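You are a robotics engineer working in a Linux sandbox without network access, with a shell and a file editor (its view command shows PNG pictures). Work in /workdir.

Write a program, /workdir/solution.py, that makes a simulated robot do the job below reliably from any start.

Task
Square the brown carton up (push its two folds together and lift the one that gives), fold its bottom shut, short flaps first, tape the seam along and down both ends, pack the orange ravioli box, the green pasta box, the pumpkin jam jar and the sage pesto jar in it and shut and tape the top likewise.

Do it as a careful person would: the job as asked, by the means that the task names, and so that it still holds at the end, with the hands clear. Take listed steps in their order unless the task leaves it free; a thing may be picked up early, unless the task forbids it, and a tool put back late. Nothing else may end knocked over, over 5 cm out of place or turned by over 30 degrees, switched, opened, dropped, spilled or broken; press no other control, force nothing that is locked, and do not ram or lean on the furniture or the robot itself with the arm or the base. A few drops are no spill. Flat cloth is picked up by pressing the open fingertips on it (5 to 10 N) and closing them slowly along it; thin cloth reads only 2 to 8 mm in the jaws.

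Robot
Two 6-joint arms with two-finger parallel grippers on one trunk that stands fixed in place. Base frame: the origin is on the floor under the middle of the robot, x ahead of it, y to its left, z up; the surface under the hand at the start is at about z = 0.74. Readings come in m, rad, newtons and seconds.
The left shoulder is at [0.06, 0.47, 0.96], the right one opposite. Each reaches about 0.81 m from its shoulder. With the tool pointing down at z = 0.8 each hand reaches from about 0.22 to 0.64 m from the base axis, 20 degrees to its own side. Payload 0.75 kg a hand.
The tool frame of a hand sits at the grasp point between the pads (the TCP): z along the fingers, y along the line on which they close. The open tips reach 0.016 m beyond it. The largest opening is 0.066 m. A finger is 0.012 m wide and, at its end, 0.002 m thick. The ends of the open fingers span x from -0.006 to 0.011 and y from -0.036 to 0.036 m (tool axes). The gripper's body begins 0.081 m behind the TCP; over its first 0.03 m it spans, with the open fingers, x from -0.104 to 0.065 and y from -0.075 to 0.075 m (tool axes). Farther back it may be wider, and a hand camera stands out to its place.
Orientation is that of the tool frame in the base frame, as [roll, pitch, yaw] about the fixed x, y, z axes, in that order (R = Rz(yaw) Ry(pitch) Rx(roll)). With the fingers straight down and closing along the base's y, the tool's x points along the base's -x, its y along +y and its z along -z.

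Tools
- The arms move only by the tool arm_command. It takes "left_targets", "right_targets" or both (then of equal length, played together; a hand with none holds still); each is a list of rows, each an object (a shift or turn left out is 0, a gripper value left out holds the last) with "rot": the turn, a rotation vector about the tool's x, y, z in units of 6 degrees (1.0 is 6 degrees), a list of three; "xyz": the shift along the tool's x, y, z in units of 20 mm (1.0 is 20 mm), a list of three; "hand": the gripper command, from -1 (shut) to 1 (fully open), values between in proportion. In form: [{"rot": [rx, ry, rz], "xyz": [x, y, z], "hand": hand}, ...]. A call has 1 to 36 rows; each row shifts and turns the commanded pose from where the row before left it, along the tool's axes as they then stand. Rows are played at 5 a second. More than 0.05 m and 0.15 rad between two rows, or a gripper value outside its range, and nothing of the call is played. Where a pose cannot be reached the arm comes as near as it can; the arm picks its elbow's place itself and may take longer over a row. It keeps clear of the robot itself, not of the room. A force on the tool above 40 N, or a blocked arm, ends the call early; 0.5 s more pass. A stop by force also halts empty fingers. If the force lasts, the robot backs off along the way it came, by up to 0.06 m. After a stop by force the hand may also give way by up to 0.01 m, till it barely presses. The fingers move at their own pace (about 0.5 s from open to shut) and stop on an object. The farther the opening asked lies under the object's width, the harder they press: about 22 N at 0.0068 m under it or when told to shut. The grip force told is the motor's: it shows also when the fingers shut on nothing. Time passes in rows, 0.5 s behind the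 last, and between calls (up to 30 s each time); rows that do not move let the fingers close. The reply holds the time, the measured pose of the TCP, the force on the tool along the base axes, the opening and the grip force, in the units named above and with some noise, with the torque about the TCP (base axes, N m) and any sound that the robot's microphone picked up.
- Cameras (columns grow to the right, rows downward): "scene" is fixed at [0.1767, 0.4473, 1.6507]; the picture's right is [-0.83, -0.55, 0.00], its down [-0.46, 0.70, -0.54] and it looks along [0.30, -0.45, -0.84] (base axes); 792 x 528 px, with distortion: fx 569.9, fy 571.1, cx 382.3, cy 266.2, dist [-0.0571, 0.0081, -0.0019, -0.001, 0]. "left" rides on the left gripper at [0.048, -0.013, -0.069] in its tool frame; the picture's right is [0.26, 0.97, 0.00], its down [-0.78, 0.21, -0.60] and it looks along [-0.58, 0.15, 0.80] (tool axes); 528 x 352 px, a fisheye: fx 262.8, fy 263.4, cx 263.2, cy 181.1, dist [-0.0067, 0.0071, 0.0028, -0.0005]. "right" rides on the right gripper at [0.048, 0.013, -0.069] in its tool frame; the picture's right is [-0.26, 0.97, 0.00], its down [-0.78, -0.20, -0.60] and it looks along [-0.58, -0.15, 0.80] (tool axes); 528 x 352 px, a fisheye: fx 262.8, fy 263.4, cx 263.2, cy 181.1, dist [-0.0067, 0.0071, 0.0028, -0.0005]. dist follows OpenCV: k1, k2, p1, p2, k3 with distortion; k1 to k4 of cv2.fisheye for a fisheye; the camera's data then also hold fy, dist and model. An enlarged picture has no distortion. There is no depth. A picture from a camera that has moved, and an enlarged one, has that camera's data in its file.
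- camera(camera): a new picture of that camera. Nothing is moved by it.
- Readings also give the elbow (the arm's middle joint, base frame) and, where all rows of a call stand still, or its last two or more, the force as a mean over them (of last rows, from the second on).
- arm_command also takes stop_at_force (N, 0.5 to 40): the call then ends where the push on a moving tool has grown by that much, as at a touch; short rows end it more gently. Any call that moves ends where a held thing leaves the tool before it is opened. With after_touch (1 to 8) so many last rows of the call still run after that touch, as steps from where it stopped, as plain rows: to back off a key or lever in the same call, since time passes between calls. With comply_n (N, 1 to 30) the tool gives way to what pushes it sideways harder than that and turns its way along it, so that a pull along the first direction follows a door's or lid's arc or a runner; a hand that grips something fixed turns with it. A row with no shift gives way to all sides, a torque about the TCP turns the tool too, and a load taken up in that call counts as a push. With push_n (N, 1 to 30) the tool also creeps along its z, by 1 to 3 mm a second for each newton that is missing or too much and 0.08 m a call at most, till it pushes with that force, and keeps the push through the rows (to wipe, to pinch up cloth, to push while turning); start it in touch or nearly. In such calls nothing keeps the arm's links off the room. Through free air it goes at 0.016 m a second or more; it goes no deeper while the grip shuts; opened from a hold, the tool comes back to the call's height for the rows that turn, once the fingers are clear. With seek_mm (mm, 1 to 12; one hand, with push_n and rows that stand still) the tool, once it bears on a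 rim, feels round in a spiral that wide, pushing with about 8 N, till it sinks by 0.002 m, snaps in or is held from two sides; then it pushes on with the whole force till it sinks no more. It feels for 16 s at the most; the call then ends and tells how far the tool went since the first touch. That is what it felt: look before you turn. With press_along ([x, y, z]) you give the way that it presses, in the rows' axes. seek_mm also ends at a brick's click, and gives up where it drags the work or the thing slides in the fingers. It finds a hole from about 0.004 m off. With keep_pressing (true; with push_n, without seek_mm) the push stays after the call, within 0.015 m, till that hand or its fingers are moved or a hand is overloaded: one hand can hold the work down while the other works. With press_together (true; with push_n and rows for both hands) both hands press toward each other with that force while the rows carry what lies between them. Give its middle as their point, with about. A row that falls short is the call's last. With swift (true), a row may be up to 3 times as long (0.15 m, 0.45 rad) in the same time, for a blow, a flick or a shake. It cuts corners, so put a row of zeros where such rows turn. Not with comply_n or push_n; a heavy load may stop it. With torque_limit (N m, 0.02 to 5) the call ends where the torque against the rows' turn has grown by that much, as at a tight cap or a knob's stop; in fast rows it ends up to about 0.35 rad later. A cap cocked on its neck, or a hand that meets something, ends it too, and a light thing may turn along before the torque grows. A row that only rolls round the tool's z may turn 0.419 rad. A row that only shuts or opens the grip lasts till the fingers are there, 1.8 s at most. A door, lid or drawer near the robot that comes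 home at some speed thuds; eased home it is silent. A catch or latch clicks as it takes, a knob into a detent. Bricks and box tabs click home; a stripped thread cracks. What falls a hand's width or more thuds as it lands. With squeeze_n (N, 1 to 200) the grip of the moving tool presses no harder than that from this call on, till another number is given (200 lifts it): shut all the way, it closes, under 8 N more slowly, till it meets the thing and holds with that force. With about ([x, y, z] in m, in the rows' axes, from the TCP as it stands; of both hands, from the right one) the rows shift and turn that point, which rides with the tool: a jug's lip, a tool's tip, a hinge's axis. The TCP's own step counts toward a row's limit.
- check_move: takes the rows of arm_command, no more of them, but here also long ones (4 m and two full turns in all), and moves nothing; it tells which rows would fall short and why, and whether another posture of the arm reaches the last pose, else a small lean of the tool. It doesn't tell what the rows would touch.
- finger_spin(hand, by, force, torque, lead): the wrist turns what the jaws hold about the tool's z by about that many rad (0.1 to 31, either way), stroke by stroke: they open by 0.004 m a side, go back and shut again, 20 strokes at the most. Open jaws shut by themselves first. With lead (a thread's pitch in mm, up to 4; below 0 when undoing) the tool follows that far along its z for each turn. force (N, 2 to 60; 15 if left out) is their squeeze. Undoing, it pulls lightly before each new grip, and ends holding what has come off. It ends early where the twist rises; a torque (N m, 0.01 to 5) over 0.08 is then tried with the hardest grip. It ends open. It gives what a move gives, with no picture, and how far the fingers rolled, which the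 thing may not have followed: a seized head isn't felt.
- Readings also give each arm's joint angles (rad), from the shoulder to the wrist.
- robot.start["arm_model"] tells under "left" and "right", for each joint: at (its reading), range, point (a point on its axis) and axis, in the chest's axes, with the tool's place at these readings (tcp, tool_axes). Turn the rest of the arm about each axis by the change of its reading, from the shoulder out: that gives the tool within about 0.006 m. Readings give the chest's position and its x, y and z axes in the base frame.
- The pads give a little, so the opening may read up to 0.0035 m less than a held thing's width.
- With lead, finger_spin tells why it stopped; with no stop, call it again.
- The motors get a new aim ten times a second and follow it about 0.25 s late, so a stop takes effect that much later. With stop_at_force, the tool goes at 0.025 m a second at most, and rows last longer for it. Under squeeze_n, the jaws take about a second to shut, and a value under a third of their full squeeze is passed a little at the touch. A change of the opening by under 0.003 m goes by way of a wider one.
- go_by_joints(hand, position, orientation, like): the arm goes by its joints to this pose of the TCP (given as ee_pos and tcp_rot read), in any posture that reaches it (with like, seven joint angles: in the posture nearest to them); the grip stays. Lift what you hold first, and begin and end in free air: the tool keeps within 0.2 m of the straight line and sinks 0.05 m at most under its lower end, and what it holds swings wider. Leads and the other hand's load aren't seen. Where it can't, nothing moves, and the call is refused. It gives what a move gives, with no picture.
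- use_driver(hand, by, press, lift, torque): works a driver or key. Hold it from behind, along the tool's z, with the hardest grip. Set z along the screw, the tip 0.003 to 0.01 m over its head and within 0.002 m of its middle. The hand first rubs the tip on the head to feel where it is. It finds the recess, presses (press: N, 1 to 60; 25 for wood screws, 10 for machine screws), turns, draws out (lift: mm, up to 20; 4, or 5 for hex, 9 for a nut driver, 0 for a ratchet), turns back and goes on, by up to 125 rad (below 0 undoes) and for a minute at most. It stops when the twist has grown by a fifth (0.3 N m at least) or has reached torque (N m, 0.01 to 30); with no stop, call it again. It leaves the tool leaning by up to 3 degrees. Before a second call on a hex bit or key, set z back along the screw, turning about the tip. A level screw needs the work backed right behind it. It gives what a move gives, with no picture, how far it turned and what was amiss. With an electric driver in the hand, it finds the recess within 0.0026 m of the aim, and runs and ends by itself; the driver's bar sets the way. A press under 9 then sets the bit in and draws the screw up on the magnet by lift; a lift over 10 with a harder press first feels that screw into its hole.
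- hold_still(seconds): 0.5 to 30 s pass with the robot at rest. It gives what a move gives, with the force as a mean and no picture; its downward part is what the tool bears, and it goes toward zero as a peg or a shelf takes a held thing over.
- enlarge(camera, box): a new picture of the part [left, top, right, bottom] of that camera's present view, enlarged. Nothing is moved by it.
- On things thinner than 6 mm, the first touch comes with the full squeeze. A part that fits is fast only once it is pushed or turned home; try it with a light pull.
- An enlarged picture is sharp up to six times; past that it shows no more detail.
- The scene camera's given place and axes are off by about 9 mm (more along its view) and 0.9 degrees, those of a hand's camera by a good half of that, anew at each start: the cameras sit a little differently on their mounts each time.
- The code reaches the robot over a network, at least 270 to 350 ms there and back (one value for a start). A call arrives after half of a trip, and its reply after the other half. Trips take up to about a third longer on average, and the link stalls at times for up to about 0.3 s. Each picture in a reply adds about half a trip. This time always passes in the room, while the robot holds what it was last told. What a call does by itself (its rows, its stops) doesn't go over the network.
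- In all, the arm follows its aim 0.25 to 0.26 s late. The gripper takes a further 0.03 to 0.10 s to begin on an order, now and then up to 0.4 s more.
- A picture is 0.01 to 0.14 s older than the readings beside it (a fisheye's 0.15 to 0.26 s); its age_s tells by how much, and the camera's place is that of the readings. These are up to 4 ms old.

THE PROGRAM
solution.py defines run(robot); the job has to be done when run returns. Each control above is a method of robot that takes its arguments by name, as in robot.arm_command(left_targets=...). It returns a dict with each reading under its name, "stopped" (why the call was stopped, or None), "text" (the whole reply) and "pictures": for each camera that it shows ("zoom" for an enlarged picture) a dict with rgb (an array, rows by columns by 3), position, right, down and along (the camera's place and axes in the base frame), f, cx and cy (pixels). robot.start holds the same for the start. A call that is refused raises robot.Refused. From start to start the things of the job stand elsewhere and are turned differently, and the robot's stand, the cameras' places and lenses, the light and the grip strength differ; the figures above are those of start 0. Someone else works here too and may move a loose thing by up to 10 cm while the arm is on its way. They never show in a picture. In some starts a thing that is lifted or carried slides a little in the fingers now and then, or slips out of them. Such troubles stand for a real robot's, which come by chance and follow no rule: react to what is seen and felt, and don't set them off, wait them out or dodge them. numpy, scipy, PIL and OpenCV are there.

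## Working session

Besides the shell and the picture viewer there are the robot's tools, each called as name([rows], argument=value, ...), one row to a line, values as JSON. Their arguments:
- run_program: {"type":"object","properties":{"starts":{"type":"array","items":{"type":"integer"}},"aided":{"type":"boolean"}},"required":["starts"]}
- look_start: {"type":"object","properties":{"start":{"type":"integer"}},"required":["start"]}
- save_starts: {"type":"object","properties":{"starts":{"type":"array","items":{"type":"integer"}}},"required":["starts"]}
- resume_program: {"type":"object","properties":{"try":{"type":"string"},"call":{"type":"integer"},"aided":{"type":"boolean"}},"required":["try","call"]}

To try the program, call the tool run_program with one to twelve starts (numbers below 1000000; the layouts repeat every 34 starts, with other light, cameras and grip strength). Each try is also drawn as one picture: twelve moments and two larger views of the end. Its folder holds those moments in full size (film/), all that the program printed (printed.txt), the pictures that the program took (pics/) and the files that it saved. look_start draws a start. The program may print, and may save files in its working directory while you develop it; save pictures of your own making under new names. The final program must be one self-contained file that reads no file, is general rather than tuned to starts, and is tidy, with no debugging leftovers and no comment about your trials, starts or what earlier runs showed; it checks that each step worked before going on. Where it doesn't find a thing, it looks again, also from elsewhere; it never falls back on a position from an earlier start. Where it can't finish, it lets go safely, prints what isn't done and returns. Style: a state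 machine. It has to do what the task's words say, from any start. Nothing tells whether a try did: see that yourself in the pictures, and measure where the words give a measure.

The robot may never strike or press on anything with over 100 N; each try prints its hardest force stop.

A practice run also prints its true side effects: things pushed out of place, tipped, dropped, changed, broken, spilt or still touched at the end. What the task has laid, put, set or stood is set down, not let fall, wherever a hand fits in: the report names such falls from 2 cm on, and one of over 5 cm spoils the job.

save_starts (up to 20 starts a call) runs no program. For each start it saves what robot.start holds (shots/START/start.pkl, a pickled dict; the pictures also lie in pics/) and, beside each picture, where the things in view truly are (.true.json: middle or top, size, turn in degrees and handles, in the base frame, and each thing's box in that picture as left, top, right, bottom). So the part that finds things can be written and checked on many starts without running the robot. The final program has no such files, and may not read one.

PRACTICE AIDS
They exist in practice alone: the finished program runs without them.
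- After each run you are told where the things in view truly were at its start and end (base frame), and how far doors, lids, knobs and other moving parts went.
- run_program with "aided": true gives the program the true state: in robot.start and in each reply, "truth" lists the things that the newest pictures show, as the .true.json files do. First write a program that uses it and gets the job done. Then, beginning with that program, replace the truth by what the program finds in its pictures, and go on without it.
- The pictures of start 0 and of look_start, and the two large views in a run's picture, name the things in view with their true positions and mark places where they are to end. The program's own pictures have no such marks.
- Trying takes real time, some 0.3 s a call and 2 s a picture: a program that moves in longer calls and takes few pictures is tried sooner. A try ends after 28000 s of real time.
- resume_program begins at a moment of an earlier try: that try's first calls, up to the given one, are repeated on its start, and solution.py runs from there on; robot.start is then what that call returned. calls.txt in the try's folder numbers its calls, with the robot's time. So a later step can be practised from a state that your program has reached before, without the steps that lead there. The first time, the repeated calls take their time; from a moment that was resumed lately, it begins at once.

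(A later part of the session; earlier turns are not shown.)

run_program(starts=[3,5,9,14,23,0,1,27], aided=true)

```text
start 3: the program ran to its end; ended at 858 s after 507 calls; force stops 2, the hardest at 54 N; side effects: none; picture: runs/060_start3/film.png
truly, at the start (base frame, m): brown carton middle [0.4, -0.055, 0.742], turned -106.0 degrees; orange ravioli box middle [0.375, 0.212, 0.768], turned 131.0 degrees; brown carton inside top [0.357, -0.043, 0.818], turned -106.0 degrees; green pasta box middle [0.446, 0.275, 0.768], turned 131.0 degrees; pumpkin jam jar middle [0.557, 0.307, 0.772], turned 131.0 degrees; sage pesto jar middle [0.494, 0.38, 0.772], turned 131.0 degrees; brown carton left bottom flap middle [0.328, 0.002, 0.748], turned to 0.0 degrees (shut 90.0, open 0.0); brown carton left wall middle [0.41, -0.021, 0.748], turned to 2.0 degrees (shut 90.0, open 0.0); brown carton front bottom flap middle [0.315, -0.03, 0.742], turned to 0.0 degrees (shut 90.0, open 0.0); brown carton left top flap middle [0.492, -0.044, 0.748], turned to 0.0 degrees (shut 90.0, open 0.0); brown carton back bottom flap middle [0.274, -0.175, 0.751], turned to 0.0 degrees (shut 90.0, open 0.0); brown carton back wall middle [0.359, -0.199, 0.751], turned to 178.0 degrees (shut 90.0, open 0.0); brown carton front top flap middle [0.486, -0.079, 0.742], turned to 0.0 degrees (shut 90.0, open 0.0); gift board middle [0.454, 0.281, 0.744], turned 131.0 degrees; brown carton back top flap middle [0.445, -0.223, 0.751], turned to 0.0 degrees (shut 90.0, open 0.0)
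truly, at the end (base frame, m): brown carton middle [0.418, -0.176, 0.792], turned -75.0 degrees; orange ravioli box middle [0.375, 0.212, 0.768], turned 131.0 degrees; brown carton inside top [0.343, -0.196, 0.748], turned -75.0 degrees; green pasta box middle [0.446, 0.275, 0.768], turned 131.0 degrees; pumpkin jam jar middle [0.557, 0.307, 0.772], turned 131.0 degrees; sage pesto jar middle [0.494, 0.38, 0.772], turned 131.0 degrees; brown carton left top flap middle [0.315, -0.09, 0.877], turned to 0.0 degrees (shut 90.0, open 0.0); brown carton back top flap middle [0.27, -0.221, 0.881], turned to -1.0 degrees (shut 90.0, open 0.0); brown carton right top flap middle [0.373, -0.306, 0.877], turned to -0.0 degrees (shut 90.0, open 0.0); brown carton left wall middle [0.315, -0.09, 0.793], turned to 87.9 degrees (shut 90.0, open 0.0); brown carton front top flap middle [0.451, -0.167, 0.859], turned to -66.0 degrees (shut 90.0, open 0.0); brown carton back wall middle [0.271, -0.221, 0.793], turned to 92.1 degrees (shut 90.0, open 0.0); brown carton right wall middle [0.373, -0.306, 0.793], turned to 87.9 degrees (shut 90.0, open 0.0); brown carton left bottom flap middle [0.326, -0.127, 0.746], turned to 89.7 degrees (shut 90.0, open 0.0); brown carton back bottom flap middle [0.307, -0.211, 0.742], turned to 89.9 degrees (shut 90.0, open 0.0); brown carton right bottom flap middle [0.362, -0.27, 0.746], turned to 89.7 degrees (shut 90.0, open 0.0)
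truly, parts that move: brown carton left bottom flap turns from 90 (shut) to 0 (open) degrees: 0 at the start, 0 to 134.2 on the way, 89.7 at the end; brown carton left wall turns from 90 (shut) to 0 (open) degrees: 2 at the start, 2 to 135 on the way, 87.9 at the end; brown carton front bottom flap turns from 90 (shut) to 0 (open) degrees: 0 at the start, -2 to 90.4 on the way, 89.9 at the end; brown carton left top flap turns from 90 (shut) to 0 (open) degrees: 0 at the start, 0 to 0 on the way, 0 at the end; brown carton back bottom flap turns from 90 (shut) to 0 (open) degrees: 0 at the start, -8.3 to 90.6 on the way, 89.9 at the end; brown carton back wall turns from 90 (shut) to 0 (open) degrees: 178 at the start, 45 to 178 on the way, 92.1 at the end; brown carton front top flap turns from 90 (shut) to 0 (open) degrees: 0 at the start, -112.7 to 14.1 on the way, -66 at the end; brown carton back top flap turns from 90 (shut) to 0 (open) degrees: 0 at the start, -9.6 to 4.3 on the way, -1 at the end

start 5: the program ran to its end; ended at 832 s after 474 calls; force stops 0; side effects: none; picture: runs/060_start5/film.png
truly, at the start (base frame, m): brown carton middle [0.338, -0.119, 0.742], turned -107.0 degrees; orange ravioli box middle [0.347, 0.359, 0.768], turned 3.0 degrees; brown carton inside top [0.295, -0.106, 0.818], turned -107.0 degrees; green pasta box middle [0.352, 0.264, 0.768], turned 3.0 degrees; pumpkin jam jar middle [0.311, 0.157, 0.772], turned 3.0 degrees; sage pesto jar middle [0.407, 0.162, 0.772], turned 3.0 degrees; gift board middle [0.353, 0.254, 0.744], turned 3.0 degrees; brown carton left bottom flap middle [0.267, -0.06, 0.748], turned to 0.0 degrees (shut 90.0, open 0.0); brown carton left wall middle [0.348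, -0.085, 0.748], turned to 2.0 degrees (shut 90.0, open 0.0); brown carton front bottom flap middle [0.253, -0.093, 0.742], turned to 0.0 degrees (shut 90.0, open 0.0); brown carton left top flap middle [0.429, -0.11, 0.748], turned to 0.0 degrees (shut 90.0, open 0.0); brown carton front top flap middle [0.423, -0.145, 0.742], turned to 0.0 degrees (shut 90.0, open 0.0); brown carton back bottom flap middle [0.209, -0.236, 0.751], turned to 0.0 degrees (shut 90.0, open 0.0); brown carton back wall middle [0.294, -0.262, 0.751], turned to 178.0 degrees (shut 90.0, open 0.0); brown carton back top flap middle [0.379, -0.288, 0.751], turned to 0.0 degrees (shut 90.0, open 0.0)
truly, at the end (base frame, m): brown carton middle [0.484, -0.215, 0.792], turned -84.0 degrees; orange ravioli box middle [0.347, 0.359, 0.768], turned 3.0 degrees; green pasta box middle [0.352, 0.264, 0.768], turned 3.0 degrees; pumpkin jam jar middle [0.31, 0.159, 0.772], turned 2.0 degrees; sage pesto jar middle [0.407, 0.162, 0.772], turned 3.0 degrees; brown carton left top flap middle [0.395, -0.11, 0.878], turned to -0.0 degrees (shut 90.0, open 0.0); brown carton back top flap middle [0.33, -0.228, 0.882], turned to -1.3 degrees (shut 90.0, open 0.0); brown carton right top flap middle [0.42, -0.333, 0.878], turned to 0.0 degrees (shut 90.0, open 0.0); brown carton left wall middle [0.395, -0.11, 0.793], turned to 91.1 degrees (shut 90.0, open 0.0); brown carton back wall middle [0.331, -0.228, 0.793], turned to 88.9 degrees (shut 90.0, open 0.0); brown carton front top flap middle [0.516, -0.211, 0.864], turned to -57.2 degrees (shut 90.0, open 0.0); brown carton left bottom flap middle [0.398, -0.149, 0.746], turned to 89.7 degrees (shut 90.0, open 0.0); brown carton right wall middle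 [0.419, -0.333, 0.793], turned to 91.1 degrees (shut 90.0, open 0.0); brown carton back bottom flap middle [0.368, -0.224, 0.742], turned to 89.9 degrees (shut 90.0, open 0.0); brown carton right bottom flap middle [0.416, -0.295, 0.746], turned to 89.7 degrees (shut 90.0, open 0.0); brown carton front bottom flap middle [0.446, -0.219, 0.742], turned to 89.8 degrees (shut 90.0, open 0.0)
truly, parts that move: brown carton left bottom flap turns from 90 (shut) to 0 (open) degrees: 0 at the start, 0 to 126.5 on the way, 89.7 at the end; brown carton left wall turns from 90 (shut) to 0 (open) degrees: 2 at the start, 2 to 135 on the way, 91.1 at the end; brown carton front bottom flap turns from 90 (shut) to 0 (open) degrees: 0 at the start, -1.9 to 90.4 on the way, 89.8 at the end; brown carton left top flap turns from 90 (shut) to 0 (open) degrees: 0 at the start, 0 to 0 on the way, -0 at the end; brown carton front top flap turns from 90 (shut) to 0 (open) degrees: 0 at the start, -98.7 to 4.7 on the way, -57.2 at the end; brown carton back bottom flap turns from 90 (shut) to 0 (open) degrees: 0 at the start, -9.1 to 90.9 on the way, 89.9 at the end; brown carton back wall turns from 90 (shut) to 0 (open) degrees: 178 at the start, 45 to 178 on the way, 88.9 at the end; brown carton back top flap turns from 90 (shut) to 0 (open) degrees: 0 at the start, -3.3 to 7.1 on the way, -1.3 at the end

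start 9: the program ran to its end; ended at 476 s after 247 calls; force stops 1, the hardest at 40 N; side effects: pc carton back bottom is still touched; pc carton front bottom is still touched; picture: runs/060_start9/film.png
truly, at the start (base frame, m): brown carton middle [0.432, -0.074, 0.742], turned -103.0 degrees; orange ravioli box middle [0.586, 0.259, 0.768], turned -73.0 degrees; brown carton inside top [0.389, -0.064, 0.818], turned -103.0 degrees; green pasta box middle [0.495, 0.231, 0.768], turned -73.0 degrees; pumpkin jam jar middle [0.38, 0.245, 0.772], turned -73.0 degrees; sage pesto jar middle [0.409, 0.154, 0.772], turned -73.0 degrees; brown carton left bottom flap middle [0.357, -0.021, 0.748], turned to 0.0 degrees (shut 90.0, open 0.0); brown carton front bottom flap middle [0.346, -0.054, 0.742], turned to 0.0 degrees (shut 90.0, open 0.0); brown carton left wall middle [0.44, -0.04, 0.748], turned to 2.0 degrees (shut 90.0, open 0.0); brown carton back bottom flap middle [0.312, -0.2, 0.751], turned to 0.0 degrees (shut 90.0, open 0.0); brown carton left top flap middle [0.523, -0.059, 0.748], turned to 0.0 degrees (shut 90.0, open 0.0); brown carton back wall middle [0.399, -0.22, 0.751], turned to 178.0 degrees (shut 90.0, open 0.0); brown carton front top flap middle [0.519, -0.094, 0.742], turned to 0.0 degrees (shut 90.0, open 0.0); brown carton right bottom flap middle [0.308, -0.235, 0.744], turned to -0.0 degrees (shut 90.0, open 0.0); brown carton right wall middle [0.391, -0.255, 0.744], turned to 2.0 degrees (shut 90.0, open 0.0); gift board middle [0.485, 0.228, 0.744], turned -73.0 degrees
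truly, at the end (base frame, m): brown carton middle [0.301, -0.213, 0.866], turned -45.0 degrees; orange ravioli box middle [0.586, 0.259, 0.768], turned -73.0 degrees; brown carton inside top [0.356, -0.158, 0.911], turned -45.0 degrees; green pasta box middle [0.495, 0.231, 0.768], turned -73.0 degrees; pumpkin jam jar middle [0.38, 0.245, 0.772], turned -73.0 degrees; sage pesto jar middle [0.404, 0.16, 0.772], turned -75.0 degrees; brown carton left bottom flap middle [0.305, -0.11, 0.914], turned to 89.4 degrees (shut 90.0, open 0.0); brown carton left wall middle [0.279, -0.081, 0.866], turned to 87.5 degrees (shut 90.0, open 0.0); brown carton front bottom flap middle [0.328, -0.186, 0.925], turned to 77.9 degrees (shut 90.0, open 0.0); brown carton back bottom flap middle [0.388, -0.135, 0.927], turned to 74.6 degrees (shut 90.0, open 0.0); brown carton back wall middle [0.414, -0.109, 0.866], turned to 92.5 degrees (shut 90.0, open 0.0); brown carton right bottom flap middle [0.411, -0.212, 0.914], turned to 89.3 degrees (shut 90.0, open 0.0); brown carton left top flap middle [0.279, -0.082, 0.782], turned to 0.9 degrees (shut 90.0, open 0.0); brown carton back top flap middle [0.415, -0.108, 0.778], turned to -1.4 degrees (shut 90.0, open 0.0); brown carton front top flap middle [0.302, -0.212, 0.778], turned to 1.9 degrees (shut 90.0, open 0.0); brown carton right wall middle [0.437, -0.24, 0.866], turned to 87.5 degrees (shut 90.0, open 0.0)
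truly, parts that move: brown carton left bottom flap turns from 90 (shut) to 0 (open) degrees: 0 at the start, 0 to 120.8 on the way, 89.4 at the end; brown carton front bottom flap turns from 90 (shut) to 0 (open) degrees: 0 at the start, -3 to 90.4 on the way, 77.9 at the end; brown carton left wall turns from 90 (shut) to 0 (open) degrees: 2 at the start, 2 to 135 on the way, 87.5 at the end; brown carton back bottom flap turns from 90 (shut) to 0 (open) degrees: 0 at the start, -8.7 to 90.6 on the way, 74.6 at the end; brown carton left top flap turns from 90 (shut) to 0 (open) degrees: 0 at the start, 0 to 1 on the way, 0.9 at the end; brown carton back wall turns from 90 (shut) to 0 (open) degrees: 178 at the start, 45 to 178 on the way, 92.5 at the end; brown carton front top flap turns from 90 (shut) to 0 (open) degrees: 0 at the start, -5.2 to 5 on the way, 1.9 at the end; brown carton right bottom flap turns from 90 (shut) to 0 (open) degrees: -0 at the start, -0 to 127.4 on the way, 89.3 at the end

start 14: the program ran to its end; ended at 828 s after 457 calls; force stops 0; side effects: none; picture: runs/060_start14/film.png
truly, at the start (base frame, m): brown carton middle [0.369, -0.03, 0.742], turned -72.0 degrees; orange ravioli box middle [0.518, 0.282, 0.768], turned -83.0 degrees; brown carton inside top [0.327, -0.044, 0.818], turned -72.0 degrees; green pasta box middle [0.424, 0.271, 0.768], turned -83.0 degrees; pumpkin jam jar middle [0.314, 0.306, 0.772], turned -83.0 degrees; sage pesto jar middle [0.325, 0.211, 0.772], turned -83.0 degrees; gift board middle [0.414, 0.27, 0.744], turned -83.0 degrees; brown carton left wall middle [0.358, 0.004, 0.748], turned to 2.0 degrees (shut 90.0, open 0.0); brown carton left bottom flap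 middle [0.278, -0.023, 0.748], turned to 0.0 degrees (shut 90.0, open 0.0); brown carton front bottom flap middle [0.285, -0.058, 0.742], turned to 0.0 degrees (shut 90.0, open 0.0); brown carton left top flap middle [0.439, 0.031, 0.748], turned to 0.0 degrees (shut 90.0, open 0.0); brown carton front top flap middle [0.454, -0.002, 0.742], turned to 0.0 degrees (shut 90.0, open 0.0); brown carton back wall middle [0.417, -0.172, 0.751], turned to 178.0 degrees (shut 90.0, open 0.0); brown carton back bottom flap middle [0.332, -0.2, 0.751], turned to 0.0 degrees (shut 90.0, open 0.0); brown carton back top flap middle [0.501, -0.144, 0.751], turned to 0.0 degrees (shut 90.0, open 0.0); brown carton right bottom flap middle [0.347, -0.232, 0.744], turned to -0.0 degrees (shut 90.0, open 0.0)
truly, at the end (base frame, m): brown carton middle [0.473, -0.193, 0.792], turned -76.0 degrees; orange ravioli box middle [0.518, 0.282, 0.768], turned -83.0 degrees; green pasta box middle [0.424, 0.271, 0.768], turned -83.0 degrees; pumpkin jam jar middle [0.314, 0.306, 0.772], turned -83.0 degrees; sage pesto jar middle [0.325, 0.211, 0.772], turned -83.0 degrees; brown carton left top flap middle [0.372, -0.105, 0.877], turned to -0.0 degrees (shut 90.0, open 0.0); brown carton back top flap middle [0.324, -0.233, 0.881], turned to -1.1 degrees (shut 90.0, open 0.0); brown carton right top flap middle [0.426, -0.322, 0.877], turned to -0.0 degrees (shut 90.0, open 0.0); brown carton left wall middle [0.372, -0.105, 0.792], turned to 88.7 degrees (shut 90.0, open 0.0); brown carton back wall middle [0.324, -0.233, 0.792], turned to 91.3 degrees (shut 90.0, open 0.0); brown carton front top flap middle [0.505, -0.185, 0.863], turned to -59.3 degrees (shut 90.0, open 0.0); brown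 carton left bottom flap middle [0.382, -0.141, 0.745], turned to 89.7 degrees (shut 90.0, open 0.0); brown carton right wall middle [0.425, -0.322, 0.792], turned to 88.7 degrees (shut 90.0, open 0.0); brown carton back bottom flap middle [0.362, -0.224, 0.742], turned to 90.0 degrees (shut 90.0, open 0.0); brown carton right bottom flap middle [0.416, -0.285, 0.745], turned to 89.7 degrees (shut 90.0, open 0.0); brown carton front bottom flap middle [0.436, -0.202, 0.742], turned to 90.0 degrees (shut 90.0, open 0.0)
truly, parts that move: brown carton left wall turns from 90 (shut) to 0 (open) degrees: 2 at the start, 2 to 135 on the way, 88.7 at the end; brown carton left bottom flap turns from 90 (shut) to 0 (open) degrees: 0 at the start, 0 to 135 on the way, 89.7 at the end; brown carton front bottom flap turns from 90 (shut) to 0 (open) degrees: 0 at the start, -1.6 to 90.3 on the way, 90 at the end; brown carton left top flap turns from 90 (shut) to 0 (open) degrees: 0 at the start, 0 to 0 on the way, -0 at the end; brown carton front top flap turns from 90 (shut) to 0 (open) degrees: 0 at the start, -101.6 to 2.6 on the way, -59.3 at the end; brown carton back wall turns from 90 (shut) to 0 (open) degrees: 178 at the start, 45 to 178 on the way, 91.3 at the end; brown carton back bottom flap turns from 90 (shut) to 0 (open) degrees: 0 at the start, -7.9 to 90.5 on the way, 90 at the end; brown carton back top flap turns from 90 (shut) to 0 (open) degrees: 0 at the start, -1.8 to 3.9 on the way, -1.1 at the end

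start 23: the program crashed; ended at 734 s after 429 calls; force stops 0; side effects: none; picture: runs/060_start23/film.png
truly, at the start (base frame, m): brown carton middle [0.331, -0.264, 0.742], turned -72.0 degrees; orange ravioli box middle [0.318, 0.152, 0.768], turned 77.0 degrees; brown carton inside top [0.289, -0.278, 0.818], turned -72.0 degrees; green pasta box middle [0.411, 0.131, 0.768], turned 77.0 degrees; pumpkin jam jar middle [0.502, 0.06, 0.772], turned 77.0 degrees; sage pesto jar middle [0.524, 0.154, 0.772], turned 77.0 degrees; gift board middle [0.42, 0.129, 0.744], turned 77.0 degrees; brown carton back top flap middle [0.463, -0.378, 0.751], turned to 0.0 degrees (shut 90.0, open 0.0); brown carton back wall middle [0.379, -0.406, 0.751], turned to 178.0 degrees (shut 90.0, open 0.0); brown carton front top flap middle [0.415, -0.235, 0.742], turned to 0.0 degrees (shut 90.0, open 0.0); brown carton left top flap middle [0.401, -0.203, 0.748], turned to 0.0 degrees (shut 90.0, open 0.0); brown carton left wall middle [0.32, -0.23, 0.748], turned to 2.0 degrees (shut 90.0, open 0.0); brown carton back bottom flap middle [0.295, -0.434, 0.751], turned to 0.0 degrees (shut 90.0, open 0.0); brown carton front bottom flap middle [0.247, -0.292, 0.742], turned to 0.0 degrees (shut 90.0, open 0.0); brown carton left bottom flap middle [0.24, -0.257, 0.748], turned to 0.0 degrees (shut 90.0, open 0.0); carton leaflet middle [0.701, -0.276, 0.873], turned -108.0 degrees
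truly, at the end (base frame, m): brown carton middle [0.451, -0.192, 0.792], turned -72.0 degrees; orange ravioli box middle [0.318, 0.152, 0.768], turned 77.0 degrees; brown carton inside top [0.378, -0.215, 0.748], turned -72.0 degrees; green pasta box middle [0.411, 0.131, 0.768], turned 77.0 degrees; pumpkin jam jar middle [0.502, 0.06, 0.772], turned 77.0 degrees; sage pesto jar middle [0.524, 0.154, 0.772], turned 77.0 degrees; brown carton left top flap middle [0.344, -0.112, 0.877], turned to 0.0 degrees (shut 90.0, open 0.0); brown carton right top flap middle [0.413, -0.325, 0.877], turned to -0.0 degrees (shut 90.0, open 0.0); brown carton front top flap middle [0.451, -0.192, 0.881], turned to -0.4 degrees (shut 90.0, open 0.0); brown carton back top flap middle [0.307, -0.244, 0.881], turned to 1.0 degrees (shut 90.0, open 0.0); brown carton left wall middle [0.344, -0.112, 0.792], turned to 87.8 degrees (shut 90.0, open 0.0); brown carton right wall middle [0.413, -0.325, 0.792], turned to 87.8 degrees (shut 90.0, open 0.0); brown carton back wall middle [0.306, -0.244, 0.792], turned to 92.2 degrees (shut 90.0, open 0.0); brown carton left bottom flap middle [0.357, -0.148, 0.745], turned to 89.7 degrees (shut 90.0, open 0.0); brown carton right bottom flap middle [0.4, -0.289, 0.745], turned to 89.7 degrees (shut 90.0, open 0.0); brown carton front bottom flap middle [0.414, -0.204, 0.742], turned to 90.0 degrees (shut 90.0, open 0.0)
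truly, parts that move: brown carton back top flap turns from 90 (shut) to 0 (open) degrees: 0 at the start, -0.6 to 2.7 on the way, 1 at the end; brown carton back wall turns from 90 (shut) to 0 (open) degrees: 178 at the start, 45 to 178 on the way, 92.2 at the end; brown carton front top flap turns from 90 (shut) to 0 (open) degrees: 0 at the start, -1.9 to 2.4 on the way, -0.4 at the end; brown carton left top flap turns from 90 (shut) to 0 (open) degrees: 0 at the start, 0 to 0 on the way, 0 at the end; brown carton left wall turns from 90 (shut) to 0 (open) degrees: 2 at the start, 2 to 135 on the way, 87.8 at the end; brown carton back bottom flap turns from 90 (shut) to 0 (open) degrees: 0 at the start, -5.1 to 90.6 on the way, 90 at the end; brown carton front bottom flap turns from 90 (shut) to 0 (open) degrees: 0 at the start, -1.9 to 90.5 on the way, 90 at the end; brown carton left bottom flap turns from 90 (shut) to 0 (open) degrees: 0 at the start, 0 to 131.1 on the way, 89.7 at the end
olution.py")["run"](Robot())
  File "solution.py", line 1489, in run
    SNAP.append((COUNT[0],job.state,memory(job))); was=job.state; job.step(); SHOWGOODS[0]=0
                                                                  ~~~~~~~~^^
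  File "solution.py", line 741, in step
    self.state = getattr(self, self.state)()
                 ~~~~~~~~~~~~~~~~~~~~~~~~~^^
  File "solution.py", line 1212, in spread_flap
    box = self.find_carton()
  File "solution.py", line 748, in find_carton
    self.box = self.eyes.carton(self.box)
               ~~~~~~~~~~~~~~~~^^^^^^^^^^
  File "solution.py", line 506, in carton
    self.look(*[t if a in (arms or self.rig.arms) else None for a in self.rig.arms],distance=0.52 if flat else 0.42); b=true_box()
    ~~~~~~~~~^^^^^^^^^^^^^^^^^^^^^^^^^^^^^^^^^^^^^^^^^^^^^^^^^^^^^^^^^^^^^^^^^^^^^^^^^^^^^^^^^^^^^^^^^^^^^^^^^^^^^^^
  File "solution.py", line 494, in look
    rig.enter([None if t is None else viewing(a,np.array(t),distance) for a,t in zip(rig.arms,targets)])
    ~~~~~~~~~^^^^^^^^^^^^^^^^^^^^^^^^^^^^^^^^^^^^^^^^^^^^^^^^^^^^^^^^^^^^^^^^^^^^^^^^^^^^^^^^^^^^^^^^^^^
  File "solution.py", line 462, in enter
    if not any(self.swing(postures, [aim and aim.opening for aim in pairs[0]]) for _ in range(2)):
           ~~~^^^^^^^^^^^^^^^^^^^^^^^^^^^^^^^^^^^^^^^^^^^^^^^^^^^^^^^^^^^^^^^^^^^^^^^^^^^^^^^^^^^
  File "solution.py", line 462, in <genexpr>
    if not any(self.swing(postures, [aim and aim.opening for aim in pairs[0]]) for _ in range(2)):
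               ~~~~~~~~~~^^^^^^^^^^^^^^^^^^^^^^^^^^^^^^^^^^^^^^^^^^^^^^^^^^^^^
  File "solution.py", line 442, in swing
    self.flip_wrist(arm, q)
    ~~~~~~~~~~~~~~~^^^^^^^^
  File "solution.py", line 451, in flip_wrist
    self.call("go_by_joints", hand=arm.name, position=tcp.tolist(), like=np.insert(q, 2, 0).tolist(),
    ~~~~~~~~~^^^^^^^^^^^^^^^^^^^^^^^^^^^^^^^^^^^^^^^^^^^^^^^^^^^^^^^^^^^^^^^^^^^^^^^^^^^^^^^^^^^^^^^^
              orientation=Rotation.from_matrix(axes).as_euler("xyz").tolist())
              ^^^^^^^^^^^^^^^^^^^^^^^^^^^^^^^^^^^^^^^^^^^^^^^^^^^^^^^^^^^^^^^^
  File "solution.py", line 1431, in call
    r=_call(self,control,**k); COUNT[0]+=1
  File "solution.py", line 346, in call
    reply = getattr(self.robot, control)(**arguments)
           ~~~~~~~~~~~~^^
Refused: it found no way there; nothing moved

start 0: the program ran to its end; ended at 796 s after 483 calls; force stops 1, the hardest at 40 N; side effects: none; picture: runs/060_start0/film.png
truly, at the start (base frame, m): brown carton middle [0.499, -0.138, 0.742], turned -97.0 degrees; orange ravioli box middle [0.463, 0.136, 0.768], turned 169.0 degrees; brown carton inside top [0.455, -0.132, 0.818], turned -97.0 degrees; green pasta box middle [0.481, 0.229, 0.768], turned 169.0 degrees; pumpkin jam jar middle [0.548, 0.323, 0.772], turned 169.0 degrees; sage pesto jar middle [0.454, 0.342, 0.772], turned 169.0 degrees; gift board middle [0.483, 0.239, 0.744], turned 169.0 degrees; brown carton left bottom flap middle [0.419, -0.092, 0.748], turned to 0.0 degrees (shut 90.0, open 0.0); brown carton front bottom flap middle [0.411, -0.127, 0.742], turned to 0.0 degrees (shut 90.0, open 0.0); brown carton back bottom flap middle [0.392, -0.275, 0.751], turned to 0.0 degrees (shut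 90.0, open 0.0); brown carton left wall middle [0.503, -0.103, 0.748], turned to 2.0 degrees (shut 90.0, open 0.0); brown carton back wall middle [0.481, -0.286, 0.751], turned to 178.0 degrees (shut 90.0, open 0.0); brown carton left top flap middle [0.588, -0.113, 0.748], turned to 0.0 degrees (shut 90.0, open 0.0); brown carton front top flap middle [0.587, -0.148, 0.742], turned to 0.0 degrees (shut 90.0, open 0.0); brown carton back top flap middle [0.569, -0.297, 0.751], turned to 0.0 degrees (shut 90.0, open 0.0)
truly, at the end (base frame, m): brown carton middle [0.475, -0.195, 0.792], turned -79.0 degrees; orange ravioli box middle [0.463, 0.136, 0.768], turned 169.0 degrees; green pasta box middle [0.481, 0.229, 0.768], turned 169.0 degrees; pumpkin jam jar middle [0.548, 0.323, 0.772], turned 169.0 degrees; sage pesto jar middle [0.454, 0.342, 0.772], turned 169.0 degrees; brown carton left top flap middle [0.38, -0.102, 0.877], turned to 0.1 degrees (shut 90.0, open 0.0); brown carton back top flap middle [0.325, -0.228, 0.881], turned to -0.6 degrees (shut 90.0, open 0.0); brown carton right top flap middle [0.421, -0.322, 0.877], turned to -0.1 degrees (shut 90.0, open 0.0); brown carton left wall middle [0.379, -0.102, 0.793], turned to 88.0 degrees (shut 90.0, open 0.0); brown carton back wall middle [0.325, -0.228, 0.793], turned to 92.0 degrees (shut 90.0, open 0.0); brown carton front top flap middle [0.508, -0.189, 0.862], turned to -60.5 degrees (shut 90.0, open 0.0); brown carton left bottom flap middle [0.388, -0.139, 0.746], turned to 89.7 degrees (shut 90.0, open 0.0); brown carton right wall middle [0.421, -0.322, 0.793], turned to 88.0 degrees (shut 90.0, open 0.0); brown carton back bottom flap middle [0.363, -0.221, 0.742], turned to 89.9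 degrees (shut 90.0, open 0.0); brown carton front bottom flap middle [0.438, -0.202, 0.742], turned to 90.0 degrees (shut 90.0, open 0.0); brown carton right bottom flap middle [0.412, -0.285, 0.746], turned to 89.7 degrees (shut 90.0, open 0.0)
truly, parts that move: brown carton left bottom flap turns from 90 (shut) to 0 (open) degrees: 0 at the start, 0 to 132.1 on the way, 89.7 at the end; brown carton front bottom flap turns from 90 (shut) to 0 (open) degrees: 0 at the start, -1.9 to 90.4 on the way, 90 at the end; brown carton back bottom flap turns from 90 (shut) to 0 (open) degrees: 0 at the start, -7.6 to 90.5 on the way, 89.9 at the end; brown carton left wall turns from 90 (shut) to 0 (open) degrees: 2 at the start, 2 to 135 on the way, 88 at the end; brown carton back wall turns from 90 (shut) to 0 (open) degrees: 178 at the start, 45 to 178 on the way, 92 at the end; brown carton left top flap turns from 90 (shut) to 0 (open) degrees: 0 at the start, 0 to 0.1 on the way, 0.1 at the end; brown carton front top flap turns from 90 (shut) to 0 (open) degrees: 0 at the start, -104 to 3.7 on the way, -60.5 at the end; brown carton back top flap turns from 90 (shut) to 0 (open) degrees: 0 at the start, -0.9 to 5.7 on the way, -0.6 at the end

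start 1: the program ran to its end; ended at 815 s after 463 calls; force stops 0; side effects: none; picture: runs/060_start1/film.png
truly, at the start (base frame, m): brown carton middle [0.34, -0.163, 0.742], turned -75.0 degrees; orange ravioli box middle [0.569, 0.083, 0.768], turned -94.0 degrees; brown carton inside top [0.297, -0.175, 0.818], turned -75.0 degrees; green pasta box middle [0.474, 0.089, 0.768], turned -94.0 degrees; pumpkin jam jar middle [0.373, 0.145, 0.772], turned -94.0 degrees; sage pesto jar middle [0.366, 0.049, 0.772], turned -94.0 degrees; brown carton back wall middle [0.38, -0.307, 0.751], turned to 178.0 degrees (shut 90.0, open 0.0); brown carton left wall middle [0.331, -0.129, 0.748], turned to 2.0 degrees (shut 90.0, open 0.0); brown carton front bottom flap middle [0.255, -0.186, 0.742], turned to 0.0 degrees (shut 90.0, open 0.0); brown carton front top flap middle [0.426, -0.139, 0.742], turned to 0.0 degrees (shut 90.0, open 0.0); brown carton back bottom flap middle [0.294, -0.331, 0.751], turned to 0.0 degrees (shut 90.0, open 0.0); brown carton back top flap middle [0.466, -0.284, 0.751], turned to 0.0 degrees (shut 90.0, open 0.0); brown carton left bottom flap middle [0.249, -0.151, 0.748], turned to 0.0 degrees (shut 90.0, open 0.0); brown carton left top flap middle [0.413, -0.106, 0.748], turned to 0.0 degrees (shut 90.0, open 0.0); gift board middle [0.464, 0.09, 0.744], turned -94.0 degrees; carton leaflet middle [0.676, -0.268, 0.873], turned -105.0 degrees
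truly, at the end (base frame, m): brown carton middle [0.476, -0.201, 0.792], turned -78.0 degrees; orange ravioli box middle [0.569, 0.083, 0.768], turned -94.0 degrees; green pasta box middle [0.474, 0.089, 0.768], turned -94.0 degrees; pumpkin jam jar middle [0.373, 0.145, 0.772], turned -94.0 degrees; sage pesto jar middle [0.366, 0.048, 0.772], turned -94.0 degrees; brown carton left top flap middle [0.378, -0.108, 0.877], turned to 0.1 degrees (shut 90.0, open 0.0); brown carton back top flap middle [0.326, -0.234, 0.881], turned to -1.5 degrees (shut 90.0, open 0.0); brown carton right top flap middle [0.425, -0.326, 0.877], turned to -0.0 degrees (shut 90.0, open 0.0); brown carton left wall middle [0.377, -0.108, 0.792], turned to 89.7 degrees (shut 90.0, open 0.0); brown carton back wall middle [0.326, -0.234, 0.793], turned to 90.3 degrees (shut 90.0, open 0.0); brown carton front top flap middle [0.509, -0.194, 0.862], turned to -60.0 degrees (shut 90.0, open 0.0); brown carton left bottom flap middle [0.386, -0.145, 0.746], turned to 89.7 degrees (shut 90.0, open 0.0); brown carton right wall middle [0.425, -0.326, 0.792], turned to 89.7 degrees (shut 90.0, open 0.0); gift board middle [0.464, 0.09, 0.744], turned -94.0 degrees; brown carton back bottom flap middle [0.364, -0.226, 0.742], turned to 89.9 degrees (shut 90.0, open 0.0); brown carton right bottom flap middle [0.417, -0.289, 0.746], turned to 89.7 degrees (shut 90.0, open 0.0)
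truly, parts that move: brown carton back wall turns from 90 (shut) to 0 (open) degrees: 178 at the start, 45 to 178 on the way, 90.3 at the end; brown carton left wall turns from 90 (shut) to 0 (open) degrees: 2 at the start, 2 to 135 on the way, 89.7 at the end; brown carton front bottom flap turns from 90 (shut) to 0 (open) degrees: 0 at the start, -1.9 to 90.3 on the way, 90 at the end; brown carton front top flap turns from 90 (shut) to 0 (open) degrees: 0 at the start, -102.8 to 3.7 on the way, -60 at the end; brown carton back bottom flap turns from 90 (shut) to 0 (open) degrees: 0 at the start, -8.1 to 90.6 on the way, 89.9 at the end; brown carton back top flap turns from 90 (shut) to 0 (open) degrees: 0 at the start, -2.9 to 2.3 on the way, -1.5 at the end; brown carton left bottom flap turns from 90 (shut) to 0 (open) degrees: 0 at the start, 0 to 135.7 on the way, 89.7 at the end; brown carton left top flap turns from 90 (shut) to 0 (open) degrees: 0 at the start, 0 to 0.1 on the way, 0.1 at the end

start 27: the program ran to its end; ended at 769 s after 457 calls; force stops 0; side effects: none; picture: runs/060_start27/film.png
truly, at the start (base frame, m): brown carton middle [0.404, -0.111, 0.742], turned -95.0 degrees; orange ravioli box middle [0.455, 0.133, 0.768], turned 97.0 degrees; brown carton inside top [0.36, -0.107, 0.818], turned -95.0 degrees; green pasta box middle [0.55, 0.144, 0.768], turned 97.0 degrees; pumpkin jam jar middle [0.66, 0.11, 0.772], turned 97.0 degrees; sage pesto jar middle [0.648, 0.205, 0.772], turned 97.0 degrees; brown carton left bottom flap middle [0.323, -0.068, 0.748], turned to 0.0 degrees (shut 90.0, open 0.0); brown carton front bottom flap middle [0.316, -0.103, 0.742], turned to 0.0 degrees (shut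 90.0, open 0.0); gift board middle [0.56, 0.146, 0.744], turned 97.0 degrees; brown carton left wall middle [0.407, -0.076, 0.748], turned to 2.0 degrees (shut 90.0, open 0.0); brown carton back bottom flap middle [0.302, -0.252, 0.751], turned to 0.0 degrees (shut 90.0, open 0.0); brown carton back wall middle [0.39, -0.261, 0.751], turned to 178.0 degrees (shut 90.0, open 0.0); brown carton right bottom flap middle [0.302, -0.288, 0.744], turned to -0.0 degrees (shut 90.0, open 0.0); brown carton left top flap middle [0.492, -0.084, 0.748], turned to 0.0 degrees (shut 90.0, open 0.0); brown carton front top flap middle [0.493, -0.119, 0.742], turned to 0.0 degrees (shut 90.0, open 0.0); brown carton right wall middle [0.387, -0.296, 0.744], turned to 2.0 degrees (shut 90.0, open 0.0)
truly, at the end (base frame, m): brown carton middle [0.474, -0.198, 0.792], turned -79.0 degrees; orange ravioli box middle [0.455, 0.136, 0.768], turned 97.0 degrees; green pasta box middle [0.55, 0.145, 0.768], turned 97.0 degrees; pumpkin jam jar middle [0.66, 0.11, 0.772], turned 97.0 degrees; sage pesto jar middle [0.648, 0.206, 0.772], turned 97.0 degrees; brown carton left top flap middle [0.378, -0.101, 0.877], turned to -0.1 degrees (shut 90.0, open 0.0); brown carton back top flap middle [0.324, -0.225, 0.881], turned to 1.4 degrees (shut 90.0, open 0.0); brown carton right top flap middle [0.42, -0.321, 0.877], turned to 0.0 degrees (shut 90.0, open 0.0); brown carton left wall middle [0.378, -0.102, 0.792], turned to 90.3 degrees (shut 90.0, open 0.0); brown carton back wall middle [0.323, -0.225, 0.793], turned to 89.7 degrees (shut 90.0, open 0.0); brown carton front top flap middle [0.508, -0.191, 0.861], turned to -62.0 degrees (shut 90.0, open 0.0); brown carton right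 wall middle [0.419, -0.321, 0.792], turned to 90.3 degrees (shut 90.0, open 0.0); brown carton left bottom flap middle [0.385, -0.139, 0.746], turned to 89.7 degrees (shut 90.0, open 0.0); brown carton back bottom flap middle [0.361, -0.218, 0.742], turned to 89.9 degrees (shut 90.0, open 0.0); brown carton right bottom flap middle [0.413, -0.284, 0.746], turned to 89.7 degrees (shut 90.0, open 0.0); brown carton front bottom flap middle [0.437, -0.205, 0.742], turned to 89.9 degrees (shut 90.0, open 0.0)
truly, parts that move: brown carton left bottom flap turns from 90 (shut) to 0 (open) degrees: 0 at the start, 0 to 116.2 on the way, 89.7 at the end; brown carton front bottom flap turns from 90 (shut) to 0 (open) degrees: 0 at the start, -3.4 to 90.3 on the way, 89.9 at the end; brown carton left wall turns from 90 (shut) to 0 (open) degrees: 2 at the start, 2 to 134.6 on the way, 90.3 at the end; brown carton back bottom flap turns from 90 (shut) to 0 (open) degrees: 0 at the start, -8.3 to 90.7 on the way, 89.9 at the end; brown carton back wall turns from 90 (shut) to 0 (open) degrees: 178 at the start, 45.4 to 178 on the way, 89.7 at the end; brown carton right bottom flap turns from 90 (shut) to 0 (open) degrees: -0 at the start, -0 to 128.1 on the way, 89.7 at the end; brown carton left top flap turns from 90 (shut) to 0 (open) degrees: 0 at the start, -0.1 to 0 on the way, -0.1 at the end; brown carton front top flap turns from 90 (shut) to 0 (open) degrees: 0 at the start, -106.1 to 3.5 on the way, -62 at the end
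```

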